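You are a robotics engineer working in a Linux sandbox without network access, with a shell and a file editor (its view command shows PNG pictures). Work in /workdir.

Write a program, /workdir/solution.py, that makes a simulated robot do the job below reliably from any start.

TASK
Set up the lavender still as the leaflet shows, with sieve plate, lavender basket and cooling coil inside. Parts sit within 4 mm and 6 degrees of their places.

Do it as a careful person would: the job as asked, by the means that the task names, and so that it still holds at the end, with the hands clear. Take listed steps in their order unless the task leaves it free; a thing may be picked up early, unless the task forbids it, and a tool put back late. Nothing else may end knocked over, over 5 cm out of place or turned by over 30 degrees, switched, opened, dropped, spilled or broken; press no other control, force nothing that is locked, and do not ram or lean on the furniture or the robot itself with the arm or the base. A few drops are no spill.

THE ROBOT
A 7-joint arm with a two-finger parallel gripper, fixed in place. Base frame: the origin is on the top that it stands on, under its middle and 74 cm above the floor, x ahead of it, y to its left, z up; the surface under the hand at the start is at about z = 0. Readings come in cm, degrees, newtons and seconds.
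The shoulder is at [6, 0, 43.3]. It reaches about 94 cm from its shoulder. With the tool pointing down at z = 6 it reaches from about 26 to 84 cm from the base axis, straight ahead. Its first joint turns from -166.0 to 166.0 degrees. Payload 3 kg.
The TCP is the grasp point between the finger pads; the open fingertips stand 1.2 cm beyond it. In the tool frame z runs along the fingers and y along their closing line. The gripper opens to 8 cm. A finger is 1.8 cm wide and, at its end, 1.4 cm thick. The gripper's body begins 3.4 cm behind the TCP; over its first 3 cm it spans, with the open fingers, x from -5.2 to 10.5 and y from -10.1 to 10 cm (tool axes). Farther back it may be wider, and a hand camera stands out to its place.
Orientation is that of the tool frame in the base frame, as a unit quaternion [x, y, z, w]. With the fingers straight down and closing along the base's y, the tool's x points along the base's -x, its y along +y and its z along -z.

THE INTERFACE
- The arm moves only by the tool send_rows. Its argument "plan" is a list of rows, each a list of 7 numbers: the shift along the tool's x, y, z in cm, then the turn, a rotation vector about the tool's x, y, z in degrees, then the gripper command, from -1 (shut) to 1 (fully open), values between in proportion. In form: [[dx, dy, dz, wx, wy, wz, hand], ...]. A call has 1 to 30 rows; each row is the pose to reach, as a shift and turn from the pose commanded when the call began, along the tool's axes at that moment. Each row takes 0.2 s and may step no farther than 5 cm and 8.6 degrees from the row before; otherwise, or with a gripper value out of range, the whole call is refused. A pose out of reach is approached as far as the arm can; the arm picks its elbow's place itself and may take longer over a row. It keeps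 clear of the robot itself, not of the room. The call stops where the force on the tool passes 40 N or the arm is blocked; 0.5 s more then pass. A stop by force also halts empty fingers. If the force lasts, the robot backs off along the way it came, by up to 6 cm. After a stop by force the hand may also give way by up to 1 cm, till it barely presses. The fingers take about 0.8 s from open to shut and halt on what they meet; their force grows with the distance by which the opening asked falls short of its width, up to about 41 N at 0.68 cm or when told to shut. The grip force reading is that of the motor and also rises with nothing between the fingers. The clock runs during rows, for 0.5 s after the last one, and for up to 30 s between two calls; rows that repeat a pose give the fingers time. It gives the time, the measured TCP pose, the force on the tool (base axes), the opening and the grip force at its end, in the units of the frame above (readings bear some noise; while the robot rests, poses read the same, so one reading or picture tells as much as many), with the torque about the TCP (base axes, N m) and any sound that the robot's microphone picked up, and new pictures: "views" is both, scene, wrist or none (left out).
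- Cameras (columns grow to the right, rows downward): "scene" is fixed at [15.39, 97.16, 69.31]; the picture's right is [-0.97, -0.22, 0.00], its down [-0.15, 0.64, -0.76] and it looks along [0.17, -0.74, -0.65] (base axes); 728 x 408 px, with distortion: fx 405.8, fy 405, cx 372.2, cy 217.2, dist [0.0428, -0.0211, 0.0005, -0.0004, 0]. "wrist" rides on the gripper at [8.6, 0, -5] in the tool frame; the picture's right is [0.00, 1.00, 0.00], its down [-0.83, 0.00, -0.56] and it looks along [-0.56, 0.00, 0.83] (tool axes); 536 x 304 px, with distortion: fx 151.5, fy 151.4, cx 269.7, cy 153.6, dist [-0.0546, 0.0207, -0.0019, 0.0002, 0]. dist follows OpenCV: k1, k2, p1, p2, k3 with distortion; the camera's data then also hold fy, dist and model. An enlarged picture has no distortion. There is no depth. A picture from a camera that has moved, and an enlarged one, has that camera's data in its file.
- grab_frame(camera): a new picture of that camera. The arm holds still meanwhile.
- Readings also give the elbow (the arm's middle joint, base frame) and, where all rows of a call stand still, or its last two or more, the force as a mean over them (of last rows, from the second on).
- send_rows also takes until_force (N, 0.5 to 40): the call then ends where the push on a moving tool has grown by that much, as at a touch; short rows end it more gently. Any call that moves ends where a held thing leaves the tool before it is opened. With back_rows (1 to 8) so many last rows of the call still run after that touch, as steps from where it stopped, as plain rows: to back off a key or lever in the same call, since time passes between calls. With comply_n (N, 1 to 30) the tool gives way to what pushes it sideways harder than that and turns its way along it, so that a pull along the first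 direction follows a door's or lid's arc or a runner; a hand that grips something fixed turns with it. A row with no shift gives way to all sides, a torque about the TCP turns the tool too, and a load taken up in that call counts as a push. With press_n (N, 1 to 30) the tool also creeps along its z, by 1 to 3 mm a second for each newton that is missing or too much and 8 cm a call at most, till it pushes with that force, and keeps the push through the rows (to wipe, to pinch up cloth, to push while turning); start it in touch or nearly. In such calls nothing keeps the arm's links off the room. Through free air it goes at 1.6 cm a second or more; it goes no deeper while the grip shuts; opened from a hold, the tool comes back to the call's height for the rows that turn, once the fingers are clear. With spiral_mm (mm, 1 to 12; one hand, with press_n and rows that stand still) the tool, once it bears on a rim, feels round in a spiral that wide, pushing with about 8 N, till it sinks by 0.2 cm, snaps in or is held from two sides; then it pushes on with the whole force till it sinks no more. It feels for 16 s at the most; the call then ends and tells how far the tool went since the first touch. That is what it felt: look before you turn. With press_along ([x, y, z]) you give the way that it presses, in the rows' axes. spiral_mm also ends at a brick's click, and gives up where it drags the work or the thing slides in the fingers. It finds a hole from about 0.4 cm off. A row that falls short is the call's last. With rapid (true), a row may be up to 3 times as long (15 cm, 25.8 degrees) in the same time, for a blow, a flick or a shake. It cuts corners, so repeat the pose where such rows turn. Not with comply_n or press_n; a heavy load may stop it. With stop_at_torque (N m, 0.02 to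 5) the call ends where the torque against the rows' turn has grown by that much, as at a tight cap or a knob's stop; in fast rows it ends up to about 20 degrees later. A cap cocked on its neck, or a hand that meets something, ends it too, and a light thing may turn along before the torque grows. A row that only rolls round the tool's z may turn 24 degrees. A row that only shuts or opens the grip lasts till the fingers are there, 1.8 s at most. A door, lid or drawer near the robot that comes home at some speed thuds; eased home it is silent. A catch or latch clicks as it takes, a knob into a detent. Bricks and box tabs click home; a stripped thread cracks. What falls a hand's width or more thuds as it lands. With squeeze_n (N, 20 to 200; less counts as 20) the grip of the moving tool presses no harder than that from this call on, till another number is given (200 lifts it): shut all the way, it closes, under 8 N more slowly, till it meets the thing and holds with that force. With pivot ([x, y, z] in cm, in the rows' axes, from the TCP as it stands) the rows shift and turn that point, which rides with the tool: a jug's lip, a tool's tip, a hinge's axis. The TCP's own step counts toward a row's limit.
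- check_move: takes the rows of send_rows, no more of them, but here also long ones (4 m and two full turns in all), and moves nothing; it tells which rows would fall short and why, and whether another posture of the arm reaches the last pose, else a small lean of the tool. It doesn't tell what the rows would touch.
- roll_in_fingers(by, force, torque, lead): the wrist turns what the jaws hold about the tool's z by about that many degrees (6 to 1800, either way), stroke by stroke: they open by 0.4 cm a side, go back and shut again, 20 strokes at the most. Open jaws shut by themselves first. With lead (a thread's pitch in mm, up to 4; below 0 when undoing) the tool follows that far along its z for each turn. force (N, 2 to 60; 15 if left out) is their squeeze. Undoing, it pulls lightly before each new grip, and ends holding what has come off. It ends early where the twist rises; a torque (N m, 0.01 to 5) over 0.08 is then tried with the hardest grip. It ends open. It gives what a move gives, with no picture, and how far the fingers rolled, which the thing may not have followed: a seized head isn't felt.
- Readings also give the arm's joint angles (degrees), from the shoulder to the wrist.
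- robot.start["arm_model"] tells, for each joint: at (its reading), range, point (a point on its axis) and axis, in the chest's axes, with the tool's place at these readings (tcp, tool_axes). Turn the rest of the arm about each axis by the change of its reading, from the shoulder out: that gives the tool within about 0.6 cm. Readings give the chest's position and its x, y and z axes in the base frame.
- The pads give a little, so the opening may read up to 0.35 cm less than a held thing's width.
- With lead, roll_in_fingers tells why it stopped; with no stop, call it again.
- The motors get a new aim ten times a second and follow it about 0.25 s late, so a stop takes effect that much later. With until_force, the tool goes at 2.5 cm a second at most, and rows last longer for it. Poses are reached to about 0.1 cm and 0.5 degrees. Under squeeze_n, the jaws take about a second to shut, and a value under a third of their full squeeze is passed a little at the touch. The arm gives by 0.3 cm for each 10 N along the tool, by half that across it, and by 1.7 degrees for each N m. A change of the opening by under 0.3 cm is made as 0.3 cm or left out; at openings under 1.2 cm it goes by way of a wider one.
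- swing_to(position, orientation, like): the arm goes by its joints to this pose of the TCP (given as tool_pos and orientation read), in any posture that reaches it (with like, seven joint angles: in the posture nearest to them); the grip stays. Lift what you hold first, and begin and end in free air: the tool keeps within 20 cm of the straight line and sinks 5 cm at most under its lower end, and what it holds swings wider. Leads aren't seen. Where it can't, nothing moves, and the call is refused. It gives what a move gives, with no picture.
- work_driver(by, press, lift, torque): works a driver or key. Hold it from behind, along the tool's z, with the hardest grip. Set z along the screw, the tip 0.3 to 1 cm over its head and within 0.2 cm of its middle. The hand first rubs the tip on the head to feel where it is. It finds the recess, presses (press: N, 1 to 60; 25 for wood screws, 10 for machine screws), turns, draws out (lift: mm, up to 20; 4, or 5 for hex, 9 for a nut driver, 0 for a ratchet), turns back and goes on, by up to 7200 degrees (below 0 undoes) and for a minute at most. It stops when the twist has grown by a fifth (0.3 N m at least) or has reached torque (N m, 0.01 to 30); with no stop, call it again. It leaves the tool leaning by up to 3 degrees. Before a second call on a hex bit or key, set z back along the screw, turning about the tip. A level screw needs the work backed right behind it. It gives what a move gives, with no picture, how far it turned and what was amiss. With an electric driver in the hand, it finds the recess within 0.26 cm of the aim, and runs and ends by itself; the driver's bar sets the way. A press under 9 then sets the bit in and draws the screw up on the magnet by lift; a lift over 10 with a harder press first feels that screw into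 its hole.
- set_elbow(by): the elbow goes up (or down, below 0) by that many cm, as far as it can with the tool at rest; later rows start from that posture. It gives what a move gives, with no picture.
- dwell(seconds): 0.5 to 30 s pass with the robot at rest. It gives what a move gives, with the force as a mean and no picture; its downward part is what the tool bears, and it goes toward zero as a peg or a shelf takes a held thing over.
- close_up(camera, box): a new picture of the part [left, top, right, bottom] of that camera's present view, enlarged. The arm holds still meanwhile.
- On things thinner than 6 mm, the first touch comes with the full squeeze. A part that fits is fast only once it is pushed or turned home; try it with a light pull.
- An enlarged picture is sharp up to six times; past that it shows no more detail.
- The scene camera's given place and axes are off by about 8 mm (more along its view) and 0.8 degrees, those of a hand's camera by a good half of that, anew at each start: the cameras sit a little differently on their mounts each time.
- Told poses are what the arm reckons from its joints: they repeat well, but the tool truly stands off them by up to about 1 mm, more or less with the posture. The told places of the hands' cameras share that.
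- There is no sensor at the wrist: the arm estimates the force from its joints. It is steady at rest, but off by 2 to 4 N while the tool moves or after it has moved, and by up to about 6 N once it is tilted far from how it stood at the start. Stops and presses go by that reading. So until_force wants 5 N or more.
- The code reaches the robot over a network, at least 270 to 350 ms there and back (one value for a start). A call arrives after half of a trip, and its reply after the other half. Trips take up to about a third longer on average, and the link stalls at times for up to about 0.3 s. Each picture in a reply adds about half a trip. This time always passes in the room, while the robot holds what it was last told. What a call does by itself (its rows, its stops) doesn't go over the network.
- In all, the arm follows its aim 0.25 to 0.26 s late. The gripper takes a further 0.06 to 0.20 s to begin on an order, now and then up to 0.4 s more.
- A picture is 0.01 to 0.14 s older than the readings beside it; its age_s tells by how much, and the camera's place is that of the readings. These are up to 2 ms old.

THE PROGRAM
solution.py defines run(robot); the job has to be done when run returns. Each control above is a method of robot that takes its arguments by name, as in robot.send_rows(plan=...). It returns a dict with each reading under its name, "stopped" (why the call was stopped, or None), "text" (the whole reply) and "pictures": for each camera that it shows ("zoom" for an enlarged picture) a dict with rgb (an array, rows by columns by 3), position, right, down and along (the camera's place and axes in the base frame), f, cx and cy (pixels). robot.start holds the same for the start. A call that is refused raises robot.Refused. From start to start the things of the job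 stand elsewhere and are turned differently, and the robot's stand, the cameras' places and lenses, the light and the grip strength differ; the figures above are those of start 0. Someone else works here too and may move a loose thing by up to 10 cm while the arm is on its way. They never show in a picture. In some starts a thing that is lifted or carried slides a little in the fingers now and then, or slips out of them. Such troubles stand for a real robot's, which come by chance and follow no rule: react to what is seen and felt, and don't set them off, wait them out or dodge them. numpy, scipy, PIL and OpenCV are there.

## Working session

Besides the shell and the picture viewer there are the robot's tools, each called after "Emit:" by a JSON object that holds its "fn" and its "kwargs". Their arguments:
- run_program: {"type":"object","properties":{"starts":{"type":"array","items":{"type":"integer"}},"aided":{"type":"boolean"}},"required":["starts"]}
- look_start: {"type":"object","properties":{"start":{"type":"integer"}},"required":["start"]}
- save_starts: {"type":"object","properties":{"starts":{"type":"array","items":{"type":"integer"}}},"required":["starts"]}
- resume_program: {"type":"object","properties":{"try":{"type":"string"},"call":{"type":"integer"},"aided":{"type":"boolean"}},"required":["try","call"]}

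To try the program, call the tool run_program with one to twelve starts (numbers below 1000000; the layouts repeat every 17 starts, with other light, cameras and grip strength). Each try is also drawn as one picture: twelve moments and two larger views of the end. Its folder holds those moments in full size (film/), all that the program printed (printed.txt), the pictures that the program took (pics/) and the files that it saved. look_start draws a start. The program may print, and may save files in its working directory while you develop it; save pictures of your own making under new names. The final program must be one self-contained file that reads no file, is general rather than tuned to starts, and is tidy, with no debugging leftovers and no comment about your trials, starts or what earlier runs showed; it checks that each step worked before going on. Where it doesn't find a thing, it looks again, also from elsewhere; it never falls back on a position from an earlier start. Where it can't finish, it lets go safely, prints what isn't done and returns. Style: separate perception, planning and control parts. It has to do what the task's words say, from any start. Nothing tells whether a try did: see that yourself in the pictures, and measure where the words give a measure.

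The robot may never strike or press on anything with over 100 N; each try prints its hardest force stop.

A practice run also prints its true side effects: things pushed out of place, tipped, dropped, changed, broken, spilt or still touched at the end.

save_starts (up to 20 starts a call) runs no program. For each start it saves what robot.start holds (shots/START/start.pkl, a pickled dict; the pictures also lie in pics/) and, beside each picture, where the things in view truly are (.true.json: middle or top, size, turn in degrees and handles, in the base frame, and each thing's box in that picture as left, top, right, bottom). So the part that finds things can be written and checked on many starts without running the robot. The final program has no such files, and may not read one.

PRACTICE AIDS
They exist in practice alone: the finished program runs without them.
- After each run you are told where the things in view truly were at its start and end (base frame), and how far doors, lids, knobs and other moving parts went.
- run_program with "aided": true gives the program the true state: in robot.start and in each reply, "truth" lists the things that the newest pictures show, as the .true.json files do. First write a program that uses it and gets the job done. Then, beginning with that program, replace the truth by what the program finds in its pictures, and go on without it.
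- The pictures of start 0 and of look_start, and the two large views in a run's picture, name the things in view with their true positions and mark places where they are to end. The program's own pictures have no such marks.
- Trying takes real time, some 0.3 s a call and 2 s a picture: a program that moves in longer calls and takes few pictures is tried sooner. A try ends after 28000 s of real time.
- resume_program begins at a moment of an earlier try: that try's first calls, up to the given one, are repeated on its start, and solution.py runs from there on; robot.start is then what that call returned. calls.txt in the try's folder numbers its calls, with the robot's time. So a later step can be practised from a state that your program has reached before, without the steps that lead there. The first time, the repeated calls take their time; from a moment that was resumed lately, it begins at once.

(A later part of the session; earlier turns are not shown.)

```bash
cd /workdir && cat src/k_job.py src/i_arm.py
```

```text
# ======================================================================
# Control: the job
# ======================================================================

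class Assembler:
    """Takes the parts one by one to their seats."""

    SQUEEZE = 45.0
    MOST_STEPS = 20

    def __init__(self, robot):
        self.scout = Scout(robot)
        self.arm, self.eyes, self.scene = self.scout.arm, self.scout.eyes, self.scout.scene
        self.grasp = self.intended = None  # how the part sits in the fingers, and how it was meant to
        self.aim = None  # the tool pose that the hand is making for
        self.origin = None  # the visit at which the held part was taken, and the tool's pose then
        self.parked = []
        self.way_out = []  # tool poses that lead back to free air

    def assemble(self):
        self.scout.survey()
        for _ in range(2 * len(PARTS)):
            if not self.scene.unseated():
                self.scout.inspect()
            if not self.scene.unseated():
                return
            part = self.scene.unseated()[0]
            try:
                self.install(part)
            except Trouble:
                self.let_go(part)
                raise

    def install(self, part):
        """Seat a part; after a mishap, find it and try anew, unless an earlier part needs seeing to first."""
        lost, fallen, missed = part.pose is None, False, []
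        self.scout.failed.clear()
        for _ in range(self.MOST_STEPS):
            try:
                self.back_out()
                if lost and not self.scout.find(part):
                    break
                if fallen:
                    self.scout.inspect()
                lost = fallen = False
                if part not in self.scene.unseated()[:1]:
                    return
                self.step(part)
            except Trouble as trouble:
                print(f"{part.name}: {trouble}")
                lost = lost or isinstance(trouble, Lost)
                if isinstance(trouble, Slipped):
                    self.note_fall(part)
                    fallen = True
                elif self.aim is not None:
                    if isinstance(trouble, Blocked) or any(close(self.aim, aim, 1, 12) for aim in missed):
                        self.scout.failed.append(self.aim)
                    missed.append(self.aim)
                self.aim = None
        raise Trouble(f"the {part.name} " + ("is not to be seen" if part.pose is None else "could not be seated"))

    def step(self, part):
        """Do what comes next for a part: set it down, take it, or make room for the hand."""
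        if self.grasp is not None:
            self.place(part)
        elif plan := self.approach(part):
            self.pick(part, plan)
        else:
            self.nudge(part)

    def note_fall(self, part):
        """Expect a part that has left the fingers right below them."""
        part.pose, self.grasp = self.arm.tool @ inverse(self.grasp.tool), None
        seat = part.kind.spun(self.scene.seat_of(part), part.pose)
        drop = corners_of(part)[:, 2].min() - ground_under(part.middle, self.scene.things())
        part.pose = seat if math.dist(part.pose[:2, 3], seat[:2, 3]) < 2.5 else moved(part.pose, -UP * drop)

    def back_out(self):
        while self.way_out:
            if not close(self.arm.tool, self.way_out[0], 0.15, 1.0):
                self.arm.slide(self.way_out[0], touch=20.0)
            self.way_out.pop(0)

    def creep(self, target):
        """Slide to a tool pose, and stop at a touch."""
        if not close(self.arm.tool, target, 0.06, 0.5):
            reachable = close(self.arm.tool, target, 1.0, 3.0) or self.arm.can_slide(target)
            if not (reachable and self.arm.slide(target, touch=9.0)):
                raise Blocked("the hand's way is blocked")

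    # ---- picking ----

    def plan(self, part):
        """A plan that takes the part to its seat, or else to a place where it can be gripped better; or None."""
        planner, kind, depth = self.scout.planner(part), part.kind, self.scene.depth_of(part)
        goals = [Goal(self.scene.seat_of(part), kind.depth)]
        direct = planner.transfer(kind, part.pose, depth, goals)
        if direct is None and self.parked.count(part) > 1 and self.scout.failed:
            self.scout.failed.clear()
            return self.plan(part)
        if direct and (part in self.parked or not planner.regrasp_pays(kind, direct, goals)):
            return direct
        return planner.transfer(kind, part.pose, depth, self.parking(planner, part)) or direct

    def parking(self, planner, part):
        holes = [hole for hole in self.scene.holes_for(part.kind) if gap(hole, part.pose)[0] > 2]
        return planner.parking(part.kind, holes, part.pose, self.parked.count(part))

    def approach(self, part):
        """Bring the hand over the part, planning anew as long as things there are found to have moved."""
        for _ in range(4):
            plan, near = self.plan(part), self.scene.loose_near(part, 25.0)
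            if plan is None:
                return None
            before = {thing: thing.pose for thing in [part, *near]}
            self.aim = plan.pick.pose @ plan.grasp.tool
            self.arm.open(min(self.arm.asked, plan.pick.opening))
            self.scout.travel(plan.pick.joints)
            self.arm.open(plan.pick.opening)
            wide = self.eyes.tile()
            self.scene.refresh([wide], near)
            if self.scene.refit([self.eyes.on(corners_of(part), 2.0)], part) < PLAUSIBLE:
                if not self.scene.follow([wide], part):
                    raise Lost("it is not where it was")
            elif all(thing.kind.alike(thing.pose, pose, 0.7, 6) for thing, pose in before.items()):
                return plan
        raise Trouble("things keep moving")

    def nudge(self, part):
        """Make sure that a part which cannot be taken lies as it seems to; if so, push it to a roomier place."""
        arm, seemed = self.arm, part.pose
        if not self.scout.verify(part, seemed):
            raise Lost("it is not where it was")
        if part.seated or not part.kind.alike(seemed, part.pose, 0.7, 6):
            return
        push = self.scout.planner(part).nudge(part.kind, part.pose)
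        if push is None:
            self.scout.failed.clear()
            raise Trouble("there is no way to get at it")
        self.aim, seen = push.tool, part.pose
        self.scout.travel(push.joints)
        self.scene.refresh([self.eyes.tile()], [part, *self.scene.loose_near(part, 25.0)])
        if not part.kind.alike(seen, part.pose, 0.7, 6):
            raise Trouble("it has moved")
        arm.open(push.opening)
        self.way_out = [moved(push.tool, push.above)]
        self.creep(push.tool)
        arm.slide(moved(push.tool, push.way), 2.0, 9.0)
        part.pose = between(part.pose, push.outcome, gap(arm.tool, push.tool)[0] / np.linalg.norm(push.way))
        self.way_out = [moved(arm.tool, offset - unit(push.way)) for offset in (0, push.above)]
        raise Lost("it had to be pushed to where the hand has room")

    def pick(self, part, plan):
        grasp, visit, route = plan.grasp, plan.pick, plan.pick.route

        def spot(offset):
            return moved(part.kind.spun(part.pose, visit.pose) @ grasp.tool, offset)

        self.way_out = [spot(route.empty)]
        self.creep(spot(route.mouth))
        seen, views = part.pose, [self.eyes.on(corners_of(part))]
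        if self.scene.search(views, part).share_in_view(part.kind, seen) > 0.5:
            if self.scene.refit(views, part) < FAINT or not part.kind.alike(seen, part.pose, 0.7, 6):
                raise Trouble("it is not under the hand")
        self.way_out = [spot(route.mouth), spot(route.empty)]
        self.creep(spot(route.mouth))
        self.creep(spot(0))
        self.intended = grasp
        self.draw_out(grasp, visit, spot(0))

    def draw_out(self, grasp, visit, tool):
        """Grip the part between the fingers, and take it from this tool pose to free air."""
        if not self.arm.grip(grasp.width, self.SQUEEZE):
            self.arm.open(visit.opening)
            raise Lost("the fingers did not get hold of it")
        self.grasp, self.origin = grasp, (visit, tool)
        self.way_out = [moved(tool, visit.route.mouth), moved(tool, visit.route.loaded)]
        self.back_out()

    # ---- placing ----

    def observe(self, part, supports=(), expected=0.4):
        """Measure how the part sits in the fingers, and where the things are that it is to stand on.

        Tells whether the first of those things is seen."""
        scene, tool = self.scene, self.arm.tool
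        part.pose = tool @ inverse(self.grasp.tool)
        mouths = [corners[corners[:, 2] > corners[:, 2].max() - 3] for corners in map(corners_of, supports)
                  if np.ptp(corners[:, :2], axis=0).max() < 20]
        if supports:
            mouths.append(apply(scene.seat_of(part), part.kind.body.corners))
        views = [self.eyes.on(np.concatenate([corners_of(part), *mouths]))]
        find = scene.search(views, part).in_hand(part.kind, part.pose, expected)
        if find.score < min(expected, PLAUSIBLE):
            find = unless_beaten(find, scene.hunt([self.eyes.tile()], part).swung(part.kind, part.pose), 1.4)
        part.pose = find.pose
        self.grasp = self.grasp._replace(tool=inverse(part.pose) @ tool)
        return all([scene.touch_up(views, thing) for thing in supports][:1])

    def place(self, part):
        """Set the held part in its seat; where the grasp is not fit for that, put it down to take it anew."""
        regripped = abs(self.arm.opening - self.grasp.width) > 0.45
        if regripped:
            self.grasp = self.grasp._replace(width=self.arm.opening + 0.1)
        self.observe(part, expected=1.0 if regripped else 0.4)
        goals = [Goal(self.scene.seat_of(part), part.kind.depth)]
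        visit = self.scout.planner(part).placing(part.kind, goals, self.grasp_for_planning())
        if visit is None:
            self.park(part)
            if lean_of(part.pose) > 8:
                raise Lost("it had to be put down tilted, and may have settled otherwise")
            return
        self.insert(part, visit, self.scene.supports(part))
        self.leave(part, visit)
        if not self.scene.sits([self.eyes.on(corners_of(part), 2.0)], part):
            raise Lost("it is not clearly seen in its seat")

    def park(self, part):
        planner = self.scout.planner(part)
        visit = planner.placing(part.kind, self.parking(planner, part), self.grasp_for_planning())
        if visit is None:
            self.put_back(part)
            raise Lost("there was no place to put it but where it came from")
        self.insert(part, visit, [])
        self.leave(part, visit)
        self.parked.append(part)

    def put_back(self, part):
        """Set the part down where it was taken; that grip is not to be tried again."""
        arm, (visit, tool) = self.arm, self.origin
        if not close(arm.tool, moved(tool, visit.route.loaded), 3, 10):
            self.scout.travel(visit.joints, part, load_of(part.kind, self.grasp))
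        for offset in (visit.route.loaded, visit.route.mouth, -UP):
            if not arm.slide(moved(tool, offset), touch=8.0):
                break
        part.pose = arm.tool @ inverse(self.grasp.tool)
        self.scout.failed.append(tool)
        self.leave(part, visit)

    def grasp_for_planning(self):
        """The grasp as it was meant, unless it has come out otherwise by more than the plans allow for."""
        same = self.grasp.width == self.intended.width and close(self.grasp.tool, self.intended.tool, 0.35, 4)
        return self.intended if same else self.grasp

    def insert(self, part, visit, supports):
        """Carry the part to its goal, line it up at the mouth and lower it."""
        arm, scene, route = self.arm, self.scene, visit.route

        def spot(offset):
            goal = scene.seat_of(part) if supports else visit.pose
            return moved(part.kind.spun(goal, visit.pose) @ self.grasp.tool, offset)

        self.aim = visit.pose @ self.grasp_for_planning().tool
        self.scout.travel(visit.joints, part, load_of(part.kind, self.grasp))
        planned = spot(0)
        if not self.observe(part, supports) or self.scout.failed:
            scene.refresh([self.eyes.tile()], scene.loose_near(part, 25.0) if self.scout.failed else [scene.stand])
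        if not close(planned, spot(0), 0.8, 6):
            raise Trouble("it has moved in the fingers, or its seat has")
        self.way_out = [spot(route.loaded)]
        self.creep(spot(route.loaded))
        self.creep(spot(route.mouth))
        self.way_out = [spot(route.mouth), spot(route.loaded)]
        for height in [visit.depth + 0.7] + [1.2] * (visit.depth > 3):
            for _ in range(3):
                self.creep(spot(UP * height))
                self.observe(part, supports, 0.0)
                if close(arm.tool, spot(UP * height), 0.12, 1.5):
                    break
        self.lower(part, spot, visit.depth)

    def lower(self, part, spot, depth):
        """Lower the part till it bears on something; if that is the rim of its seat, feel for the way in."""

        def shortfall():
            self.observe(part, expected=0.0)
            return self.arm.tool[2, 3] - spot(0)[2, 3]

        if self.arm.slide(spot(-UP * (1.2 if depth else 2.5)), 0.8, 8.0):
            raise Blocked("nothing is felt under it")
        short, leeway = shortfall(), min(depth / 2, 0.7) or 0.7
        if short > leeway and depth:
            self.arm.feel_in(14.0)
            short = shortfall()
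        if short > leeway or depth and short < -0.6:
            raise Trouble(f"it stopped {abs(short):.1f} cm from its place")

    def leave(self, part, visit):
        """Let go and draw back. A part that comes along with the fingers is taken down and gripped anew."""
        arm, route, grasp, down = self.arm, visit.route, self.grasp, self.arm.tool
        self.grasp, self.way_out = None, [moved(down, route.mouth), moved(down, route.empty)]
        arm.release(visit.opening, grasp.width)
        arm.slide(self.way_out[0], touch=20.0)
        along = arm.tool @ inverse(grasp.tool)
        search = self.scene.search([self.eyes.on(apply(along, part.kind.body.corners), 3.0)], part)
        stayed, came = (search.fitted(part.kind, pose, SLID, arm.tool).score for pose in (part.pose, along))
        if came > max(PLAUSIBLE, 2 * stayed):
            arm.slide(down, touch=8.0)
            self.draw_out(grasp, visit, down)
            raise Trouble("it came along with the fingers")
        self.back_out()

    # ---- ending ----

    def let_go(self, part):
        """Put down what is held, and take the hand away."""
        with contextlib.suppress(Trouble):
            self.back_out()
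            if self.grasp is not None:
                self.scout.failed.clear()
                self.park(part)
        with contextlib.suppress(Trouble):
            if self.arm.held_width is not None:
                self.way_out.insert(0, self.arm.tool)
                self.arm.slide(moved(self.arm.tool, -UP * self.arm.tool[2, 3]), touch=8.0)
                self.arm.open(min(self.arm.opening + 1.2, FULL_OPENING))
            self.back_out()
            self.arm.slide(moved(self.arm.tool, UP * 6.0))


def run(robot):
    assembler = Assembler(robot)
    try:
        assembler.assemble()
    except (Trouble, robot.Refused) as trouble:
        print(f"Stopped: {trouble}.")
    undone = [part.name for part in assembler.scene.unseated()]
    print(f"Not in place: {', '.join(undone)}." if undone else "The still is set up.")
# ======================================================================
# Control: the arm and the gripper
# ======================================================================

class Trouble(Exception):
    """A step did not go as planned."""


class Blocked(Trouble):
    """The hand cannot get where it was to go."""


class Lost(Trouble):
    """The part is not where it was thought to be."""


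class Slipped(Lost):
    """The held part has left the fingers."""


class Arm:
    """Moves the robot and keeps its latest readings."""

    ROW_TIME, MOST_ROWS = 0.2, 30
    SHUT = 0.12  # at a smaller opening there is nothing between the fingers
    HOP = np.array([45, 40, 45, 45, 60, 45, 100])

    def __init__(self, robot):
        self.robot, self.kinematics = robot, Kinematics(robot.start)
        self.asked, self.held_width = FULL_OPENING, None
        self.read(robot.start)

    def read(self, reply):
        self.tool = frame(reply["tool_pos"], Rotation.from_quat(reply["orientation"]).as_matrix())
        self.joints, self.opening = np.array(reply["joint angles"], float), float(reply["gripper_width"])
        if self.held_width is not None and (self.opening < self.held_width - min(0.6 * self.held_width, 1.2)
                                            or "left the tool" in str(reply["stopped"])):
            self.catch()
        return reply["stopped"]

    def catch(self):
        """After a slip, shut the fingers to learn whether they still hold some of the part."""
        self.held_width = None
        self.read(self.robot.send_rows(plan=self.rows_to(self.tool, 8), views="none"))
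        if self.opening < self.SHUT:
            raise Slipped("it has left the fingers")
        self.held_width = self.opening
        raise Trouble("it has slid in the fingers")

    def rows_to(self, target, count):
        """Rows that lead straight from the measured pose to the target."""
        steps = [between(np.eye(4), inverse(self.tool) @ target, (k + 1) / count) for k in range(count)]
        return [[*map(float, T[:3, 3]), *map(float, vector_of(T[:3, :3])), self.asked / 4 - 1] for T in steps]

    def slide(self, target, speed=2.5, touch=12.0):
        """Move in a straight line, in cm a second, till the push grows by `touch`. Tells whether the way was free."""
        while True:
            distance, angle = gap(self.tool, target)
            count = max(1, math.ceil(max(distance / speed, angle / (5 * speed)) / self.ROW_TIME))
            guard = {} if touch is None else {"until_force": touch}
            rows = self.rows_to(target, count)[:self.MOST_ROWS]
            if self.read(self.robot.send_rows(plan=rows, views="none", **guard)):
                return False
            left, askew = gap(self.tool, target)
            if count <= self.MOST_ROWS:
                return left < 0.6 and askew < 2.5
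            if left + askew / 5 > distance + angle / 5 - speed:
                return False

    def can_slide(self, target):
        """Ask the robot whether it would get there in a straight line."""
        return "every row is in reach" in self.robot.check_move(plan=self.rows_to(target, 1))["text"]

    def feel_in(self, force):
        """Bear down on a rim and feel round for the way in."""
        self.read(self.robot.send_rows(plan=self.rows_to(self.tool, 5), press_n=force, spiral_mm=4,
                                       press_along=(-self.tool[2, :3]).tolist(), views="none"))

    def swing(self, joints, halvings=2):
        """Go straight in the joints, in hops that the robot takes as they are."""
        hops = math.ceil(np.max(np.abs(joints - self.joints) / self.HOP) - 1e-6)
        for posture in np.linspace(self.joints, joints, max(hops, 1) + 1)[1:]:
            self.hop(posture, halvings)

    def hop(self, joints, halvings):
        tool = self.kinematics.tool(joints)
        try:
            reply = self.robot.swing_to(position=tool[:3, 3].tolist(), like=joints.tolist(),
                                        orientation=Rotation.from_matrix(tool[:3, :3]).as_quat().tolist())
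        except self.robot.Refused as refusal:
            if not halvings:
                raise Blocked(f"a swing was refused: {refusal}") from None
            self.hop((self.joints + joints) / 2, halvings - 1)
            self.hop(joints, halvings - 1)
            return
        stopped = self.read(reply)
        if stopped:
            raise Blocked(f"a swing was stopped: {stopped}")

    def fingers(self, opening, **options):
        self.asked = float(opening)
        self.read(self.robot.send_rows(plan=self.rows_to(self.tool, 1), views="none", **options))

    def open(self, opening):
        self.held_width = None
        if abs(opening - self.asked) > 0.05:
            self.fingers(opening)

    def release(self, opening, width):
        """Let go of something of this width. Fingers that halt short may press on a rim from within: ease them."""
        self.open(opening)
        if abs(self.opening - opening) > 0.15:
            self.fingers(max(min(opening, self.opening - 0.32), width + 0.25))

    def grip(self, width, squeeze):
        """Shut the fingers; tells whether they hold something of about this width."""
        self.fingers(0.0, squeeze_n=squeeze)
        if abs(self.opening - width) < 0.45:
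            self.held_width = self.opening
        return self.held_width is not None


class Eyes:
    """Takes enlarged pictures with the hand camera."""

    SHARPNESS = 22.0  # pixels to a centimetre

    def __init__(self, robot, arm, optics):
        self.robot, self.arm, self.optics = robot, arm, optics
        picture = robot.start["pictures"]["wrist"]
        self.lens = inverse(arm.tool) @ View(picture, optics, arm.tool, arm.opening).told
        self.matrix = np.array([[picture["f"], 0, picture["cx"]], [0, picture["fy"], picture["cy"]], [0, 0, 1.0]])
        self.distortion, self.size = np.array(picture["dist"], float), np.array(picture["rgb"].shape[1::-1])

    def tile(self, middle=(0.5, 0.5), zoom=1.0):
        """The piece of the picture round `middle`, which is given in shares of its width and height."""
        corner = np.clip(np.subtract(middle, 0.5 / zoom), 0, 1 - 1 / zoom)
        box = (np.array([corner, corner + 1 / zoom]) * self.size).round().astype(int).ravel().tolist()
        picture = self.robot.close_up(camera="wrist", box=box)["pictures"]["zoom"]
        return View(picture, self.optics, self.arm.tool, self.arm.opening)

    def on(self, points, margin=1.0):
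        """A view that takes in the points with a margin."""
        seen = apply(inverse(self.arm.tool @ self.lens @ self.optics.mount), points)
        seen[:, 2] = np.maximum(seen[:, 2], np.maximum(np.abs(seen[:, 0]) / 2, np.abs(seen[:, 1]) / 1.2))
        pixels = cv2.projectPoints(seen, np.zeros(3), np.zeros(3), self.matrix, self.distortion)[0][:, 0]
        scale = self.matrix[0, 0] / np.linalg.norm(seen.mean(axis=0))
        low, high = pixels.min(axis=0) - margin * scale, pixels.max(axis=0) + margin * scale
        low, high = np.clip([low, high], 0, self.size)
        nearest = self.matrix[0, 0] / np.linalg.norm(seen, axis=1).min()
        zoom = min(self.SHARPNESS / max(scale, nearest / 1.25), *(self.size / np.maximum(high - low, 1)))
        return self.tile((low + high) / 2 / self.size, np.clip(zoom, 1, 6))
```

```bash
cd /workdir && cat src/g_scene.py src/j_scout.py
```

```text
# ======================================================================
# Perception: what stands where on the table
# ======================================================================

class Optics:
    """What is learnt about the hand camera: the colour balance, and how it truly sits on its mount."""

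    def __init__(self):
        self.gain, self.mount = np.ones(3), np.eye(4)

    def balance(self, views):
        """Take the commonest colour near the robot, the table's, for a neutral grey."""
        ground = np.array([level(a) * r for a in range(-70, 71, 2) for r in range(22, 56, 2)])
        colours = []
        for view in views:
            pixels = view.pixels(ground)
            column, row = pixels[view.within(pixels)].astype(int).T
            colours.append(view.rgb[row, column].astype(float))
        colours = np.concatenate(colours)
        self.gain = TABLE_GREY / np.median(colours[np.ptp(colours, axis=1) < 0.25 * colours.max(axis=1)], axis=0)

    def calibrate(self, views, stand, screens):
        """Fit the mount and the stand's pose together."""
        sights = [(view, screens_before(view, stand.middle, STAND.body.reach, screens))
                  for view in views if view.shows(stand.middle, 12)]

        def sightings(values):
            mount, pose = self.mount @ nudged(np.eye(4), values[6:]), nudged(stand.pose, values[:6])
            return [(view, view.told @ mount, STAND.body, pose, hiding) for view, hiding in sights]

        values, _ = fit_edges(sightings, [*RESTING, *[0.5] * 3, *[0.4] * 3], (16, 10, 6, 4, 3, 2))
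        self.mount, stand.pose = self.mount @ nudged(np.eye(4), values[6:]), nudged(stand.pose, values[:6])


class Scene:
    """The stand, the parts and the other things, as last seen."""

    def __init__(self, optics):
        self.optics, self.stand, self.others = optics, Thing(STAND), []
        self.parts = [Thing(kind) for kind in PARTS]
        self.table = None  # the sides of a piece of the floor plan that is known to be table
        self.matches = []  # the finds of small things in the survey, true or false
        self.named = {thing.name: thing for thing in [self.stand, *self.parts]}

    def things(self, *without):
        return [t for t in [self.stand, *self.parts, *self.others] if t.pose is not None and t not in without]

    def search(self, views, *without):
        return Search(views, self.things(*without))

    def hunt(self, views, *without):
        """A search for things whose place is not known, which is harder to convince."""
        return Search(views, self.things(*without), all_round_support)

    def missing(self):
        return [thing for thing in [self.stand, *self.parts] if thing.pose is None]

    def unseated(self):
        return [part for part in self.parts if not part.seated]

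    def bears(self, thing):
        """Whether a seated part stands on the thing."""
        return any(part.seated and thing in self.supports(part) for part in self.parts)

    def has(self, kind):
        return any(thing.kind is kind for thing in self.others)

    def loose_near(self, part, radius):
        """The other things round a part that somebody might have moved."""
        return [thing for thing in self.things(part) if not thing.seated and thing.kind not in (LEAFLET, WALL)
                and np.linalg.norm((thing.middle - part.middle)[:2]) < radius]

    def riders(self, thing):
        """The parts that stand on a board."""
        return [part for part in self.things(thing) if part.kind.on and ground_under(part.middle, [thing])]

    def move(self, thing, pose):
        for part in self.riders(thing):
            part.pose = pose @ inverse(thing.pose) @ part.pose
        thing.pose = pose

    def holes_for(self, kind):
        return [t.pose @ kind.stowed for t in self.others if t.kind is PARTS_BOARD and kind.stowed is not None]

    def supports(self, part):
        """The things that a seated part stands on."""
        return [self.named[name] for name in (part.kind.on, *(["cooling coil"] if part.name == "swan neck" else []))]

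    def seat_of(self, part):
        """Where the part belongs, going by the things that it stands on."""
        first, *second = self.supports(part)
        seat = first.pose @ part.kind.seat
        if second:
            high, low = apply(first.pose, SOCKETS[0]), apply(second[0].pose, SOCKETS[1])
            seat = frame([*(high + low)[:2] / 2, seat[2, 3]]) @ turn(z=heading(low - high)) @ shift(-NECK_SPAN / 2)
        return seat

    def depth_of(self, part):
        """How far the part has to rise to come out of the seat or the hole that it is in."""
        places = [(hole, HOLE_DEPTH) for hole in self.holes_for(part.kind)] + [(self.seat_of(part), part.kind.depth)]
        return max([depth for pose, depth in places if np.linalg.norm(part.middle - apply(pose, part.kind.body.middle))
                    < 1.5 + depth / 2] + [0.0])

    def refit(self, views, thing):
        """Take the thing's pose from the views if they bear it out; gives their rating."""
        search = self.search(views, thing)
        find = search.either_end(search.again(thing.kind, thing.pose, slack_at_rest(thing.pose)))
        if find.score > PLAUSIBLE:
            thing.pose = find.pose
        return find.score

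    def touch_up(self, views, thing):
        """Correct the pose of a thing that has not moved; tells whether the views bear that out."""
        find = self.search(views, thing).fitted(thing.kind, thing.pose, SEATED)
        if find.score > FAINT:
            thing.pose = find.pose
        return not doubtful(find)

    def refresh(self, views, things):
        """Check those of the things that are well in view, and follow any that has left its place."""
        for thing in things:
            search = self.search(views, thing)
            if search.share_in_view(thing.kind, thing.pose) > (0.4 if thing.kind in BOARDS else 0.6):
                find = search.again(thing.kind, thing.pose, slack_at_rest(thing.pose))
                if doubtful(find):
                    self.follow(views, thing, 1.2 * find.score)
                elif find.score > CONVINCING and not thing.kind.alike(thing.pose, find.pose, 0.3, 3):
                    self.move(thing, find.pose)

    def follow(self, views, thing, least=0.0):
        """Look for a thing round the place where it was; tells whether it is found, with this rating at least."""
        for guess in self.guesses(views, thing, thing.middle, 14.0)[:1]:
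            if guess.score > max(telling(thing.kind), least):
                self.move(thing, guess.pose)
                return True
        return False

    def guesses(self, views, thing, centre, radius):
        """Where the thing may be at rest within `radius` of a point, the likeliest first."""
        kind = thing.kind
        search = self.hunt(views, thing, *self.riders(thing))
        finds = [find for height in ((0, BOARD_TOP) if kind.on else (0,))
                 for find in search.candidates(kind, (0, *kind.rests), (*centre[:2], height), radius, 5)]
        return ranked(finds + [search.again(kind, hole, RESTING) for hole in self.holes_for(kind)])

    def sits(self, views, part):
        """Whether the views show the part in its seat; if so, it counts as seated."""
        search, kind = self.search(views, part), part.kind
        seat = kind.spun(self.seat_of(part), part.pose)
        find = simplest_of([search.fitted(kind, seat, RESTING), search.again(kind, seat, LOOSE)], 0.75)
        off = middle_of(find) - apply(seat, kind.body.middle)
        part.seated = find.score > PLAUSIBLE - 0.05 and abs(off[2]) < 0.3 and kind.alike(seat, find.pose, 0.5, 4)
        if part.seated:
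            part.pose = frame([*find.pose[:2, 3], seat[2, 3]]) @ turn(z=heading(find.pose[:3, 0]))
        return part.seated

    def examine(self, views, part):
        """Find a part, however it lies, in close views of its place; tells whether it is there."""
        search, kind = self.hunt(views, part), part.kind
        if self.depth_of(part) == kind.depth and self.sits(views, part):
            return True
        rest = search.again(kind, part.pose, slack_at_rest(part.pose))
        rest = best_of([rest, *self.guesses(views, part, part.middle, 5)])
        rest = best_of([rest, *self.guesses(views, part, middle_of(rest), 5)])
        finds = [rest, search.again(kind, rest.pose, LOOSE), search.again(kind, part.pose, LOOSE)]
        if best_of(finds).score < telling(kind) + FAINT:
            points = [part.middle, middle_of(rest)][:2 if rest.score > 0.1 else 1]
            finds += [search.tumbled(kind, point + UP) for point in points]
        find = search.either_end(simplest_of(finds, 0.8))
        if find.score < telling(kind) or search.intrudes(find):
            return False
        part.pose = find.pose
        return True

    def survey(self, views):
        """Find the things in views from above."""
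        if self.stand.pose is None:
            self.stand.pose = next((f.pose for f in self.search(views).candidates(STAND, (0,), radius=70, count=2)
                                    if f.score > 0.2), None)
            if self.stand.pose is None:
                return
            self.optics.calibrate(views, self.stand, self.search(views, self.stand).screens)
        self.find_parts_board(views)
        self.find_leaflet(views)
        self.find_small_things(views)
        self.mark_table()

    def mark_table(self):
        """The table reaches at least from the robot's foot to every thing of the job."""
        spots = [thing.middle for thing in self.things() if thing.kind not in (WALL, PLANT, PHIAL)] + [np.zeros(3)]
        self.table = ConvexHull([(spot + 3 * level(a))[:2] for spot in spots for a in range(0, 360, 45)]).equations

    def find_parts_board(self, views):
        """The swan neck stands in this board, and tells it from other boards."""
        neck, search = self.named["swan neck"], self.search(views)
        if neck.pose is None:
            pairs = [(board, search.fitted(neck.kind, board.pose @ neck.kind.stowed, RESTING / 2))
                     for find in search.candidates(PARTS_BOARD, (0,)) for half_turn in (0, 180)
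                     for board in [search.fitted(PARTS_BOARD, nudged(find.pose, (0, 0, 0, 0, 0, half_turn),
                                                                     PARTS_BOARD.body.middle), RESTING)]]
            for board, found in sorted(pairs, key=lambda pair: -pair[0].score - pair[1].score)[:1]:
                if min(board.score, found.score) > PLAUSIBLE:
                    neck.pose = found.pose
                    self.others.append(Thing(PARTS_BOARD, board.pose))

    def find_leaflet(self, views):
        if not self.has(LEAFLET):
            for find in self.search(views).facing_robot(LEAFLET, 100)[:1]:
                if find.score > CONVINCING:
                    self.others += [Thing(LEAFLET, find.pose), Thing(WALL, find.pose)]

    def find_small_things(self, views):
        """Share the table out anew among all the matches so far; parts may also lie on their sides."""
        kinds = [kind for kind in PARTS if kind.name != "swan neck"]
        self.others = [thing for thing in self.others if thing.kind not in (PLANT, PHIAL)]
        for kind in kinds:
            self.named[kind.name].pose = None
        search, finds = self.search(views), self.matches
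        finds += [find for kind in kinds for find in search.candidates(kind, (0,))]
        finds += [search.fitted(kind, pose, RESTING / 2) for kind in kinds for pose in self.holes_for(kind)]
        finds += [find for kind in (PLANT, PHIAL) for find in search.candidates(kind, (0,), radius=112, count=5)]
        sure = assigned(finds, CONVINCING)
        search = Search(views, self.things() + sure)
        for kind in kinds:
            if not any(find.kind is kind for find in sure):
                finds += search.candidates(kind, kind.rests)
        for find in assigned(finds, PLAUSIBLE):
            if find.kind.on:
                self.named[find.kind.name].pose = find.pose
            else:
                self.others.append(Thing(find.kind, find.pose))


def assigned(finds, least):
    """One find for each spot of the table, and one at most for each part, such that together they rate the highest.

    Parts that look alike are thus told apart even where one of them fits the other's picture better than its own."""
    spots, claims = [], {}
    for find in ranked([find for find in finds if find.score > least]):
        spot = next((k for k, other in enumerate(spots) if overlap(find, other)), len(spots))
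        if spot == len(spots):
            spots.append(find)
        claims.setdefault((spot, PARTS.index(find.kind) if find.kind.on else len(PARTS) + spot), find)
    worth = np.zeros((len(spots), len(PARTS) + len(spots)))
    for claim, find in claims.items():
        worth[claim] = find.score ** 2
    return [claims[claim] for claim in zip(*linear_sum_assignment(worth, maximize=True)) if claim in claims]
# ======================================================================
# Control: getting about, and finding things
# ======================================================================

def corners_of(*things):
    return np.concatenate([apply(thing.pose, thing.kind.body.corners) for thing in things])


class Scout:
    """Takes the hand through free air, and keeps the scene up to date."""

    SURVEY_HEIGHT, SURVEY_RADIUS = 42.0, 45.0
    SWEEP = ((-18, (0.25, 0.55)), (18, (0.35,)))  # the hand's tilt and the tiles' heights, stop by stop

    def __init__(self, robot):
        self.arm, self.scene = Arm(robot), Scene(Optics())
        self.eyes = Eyes(robot, self.arm, self.scene.optics)
        self.failed = []  # tool poses that turned out to be blocked

    def planner(self, *without):
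        return Planner(self.arm.kinematics, self.scene.things(*without), self.scene.table, self.arm.joints, self.failed)

    def travel(self, joints, part=None, load=None):
        """Swing to a posture, with the part that is held and its points."""
        space = Space(self.arm.kinematics, self.scene.things(part))
        path = Router(space, self.arm.joints, joints, self.arm.opening, load).path()
        if path is None:
            raise Blocked("there is no free way for the arm")
        for posture in path:
            self.arm.swing(posture)

    def sweep(self, offset=0.0):
        """Views of the whole table from above."""
        arm, views = self.arm, []
        if arm.tool[2, 3] < self.SURVEY_HEIGHT and self.scene.stand.pose is None:
            arm.slide(moved(arm.tool, UP * (self.SURVEY_HEIGHT - arm.tool[2, 3])), 10, None)
        bearings = np.arange(-105, 96, 20)[::-1 if arm.tool[1, 3] > 0 else 1] + offset
        for bearing, (tilt, heights) in zip(bearings, itertools.cycle(self.SWEEP)):
            spot = arm.kinematics.shoulder * (1, 1, 0) + level(bearing) * self.SURVEY_RADIUS + UP * self.SURVEY_HEIGHT
            with contextlib.suppress(Blocked):
                self.travel(arm.kinematics.best(tool_down(spot, bearing, tilt), arm.kinematics.strain))
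                arm.open(FULL_OPENING)
                views += [self.eyes.tile((0.5, height), 2) for height in heights]
        return views

    def survey(self):
        """Find everything, sweeping the table anew if need be; then learn how the camera sits."""
        views = []
        for offset in (0, 10, -10):
            views += self.sweep(offset)
            self.scene.optics.balance(views)
            self.scene.survey(views)
            if not self.scene.missing() and self.scene.has(LEAFLET):
                break
        if self.scene.stand.pose is None:
            raise Trouble("the stand is not to be seen")
        self.calibrate(views)
        for thing in self.scene.things(self.scene.stand):
            if thing.kind is not WALL:
                self.scene.refit(views, thing)

    def calibrate(self, views):
        """Fit the camera's mount to these views and to closer ones of the stand; start afresh if that is moved."""
        scene, stand = self.scene, self.scene.stand
        for _ in range(3):
            before, views = stand.pose, views + self.views_round([stand], (30, 20, 30, 20))
            scene.refresh(views[-1:], [stand])
            if STAND.alike(before, stand.pose, 2.0, 8):
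                break
            views = []
        if views:
            scene.optics.calibrate(views, stand, scene.search(views, stand).screens)

    def views_round(self, things, distances, margin=1.0):
        """Views of some things from as many sides as there are distances, as far as the hand can get there."""
        views, middle = [], np.mean([thing.middle for thing in things], axis=0)
        for k, distance in enumerate(distances):
            yaw = heading(middle) + (k + 0.5) * 360 / len(distances) - 180
            planner = self.planner()
            lookouts = (planner.lookout(middle, distance + back, yaw + np.arange(-spread, spread + 1, 15))
                        for back, spread in ((0, 30), (0, 60), (8, 60), (18, 60)))
            joints = next((joints for joints in lookouts if joints is not None), None)
            if joints is not None:
                with contextlib.suppress(Blocked):
                    self.travel(joints)
                    self.arm.open(FULL_OPENING)
                    views.append(self.eyes.on(corners_of(*things), margin))
        return views

    def find(self, part):
        """Look for a part where it should be, then round that place, then all over the table; tells if it is found."""
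        scene = self.scene
        if part.pose is not None:
            if self.verify(part, part.pose):
                return True
            views = self.views_round([part], (38, 38, 38), 18.0)
            scene.refresh(views, scene.loose_near(part, 25.0))
            if self.confirm(part, scene.guesses(views, part, part.middle, 25.0)):
                return True
        for offset in (10, -10):
            part.pose = None
            if self.confirm(part, scene.guesses(self.sweep(offset), part, np.zeros(3), 88.0)):
                return True
        return False

    def confirm(self, part, guesses):
        """Look at the likeliest guesses in turn, till the part is seen at one of them."""
        return any(self.verify(part, guess.pose) for guess in guesses[:4] if guess.score > 0.1)

    def verify(self, part, pose):
        """Look closely at a place; tells whether the part is seen there."""
        before, part.pose = part.pose, pose
        if self.scene.examine(self.views_round([part], (23, 23, 23), 5.0), part):
            return True
        part.pose = before
        return False

    def inspect(self):
        """Look the still over from the top down, and go after any part that has left its seat."""
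        scene, seated = self.scene, [part for part in self.scene.parts if part.seated]
        views = self.views_round(seated, (34, 34, 34), 2.0) if seated else []
        for part in reversed(seated):
            in_view = scene.search(views, part).share_in_view(part.kind, part.pose) > 0.6
            if in_view and not scene.bears(part) and not scene.sits(views, part):
                self.find(part)
```

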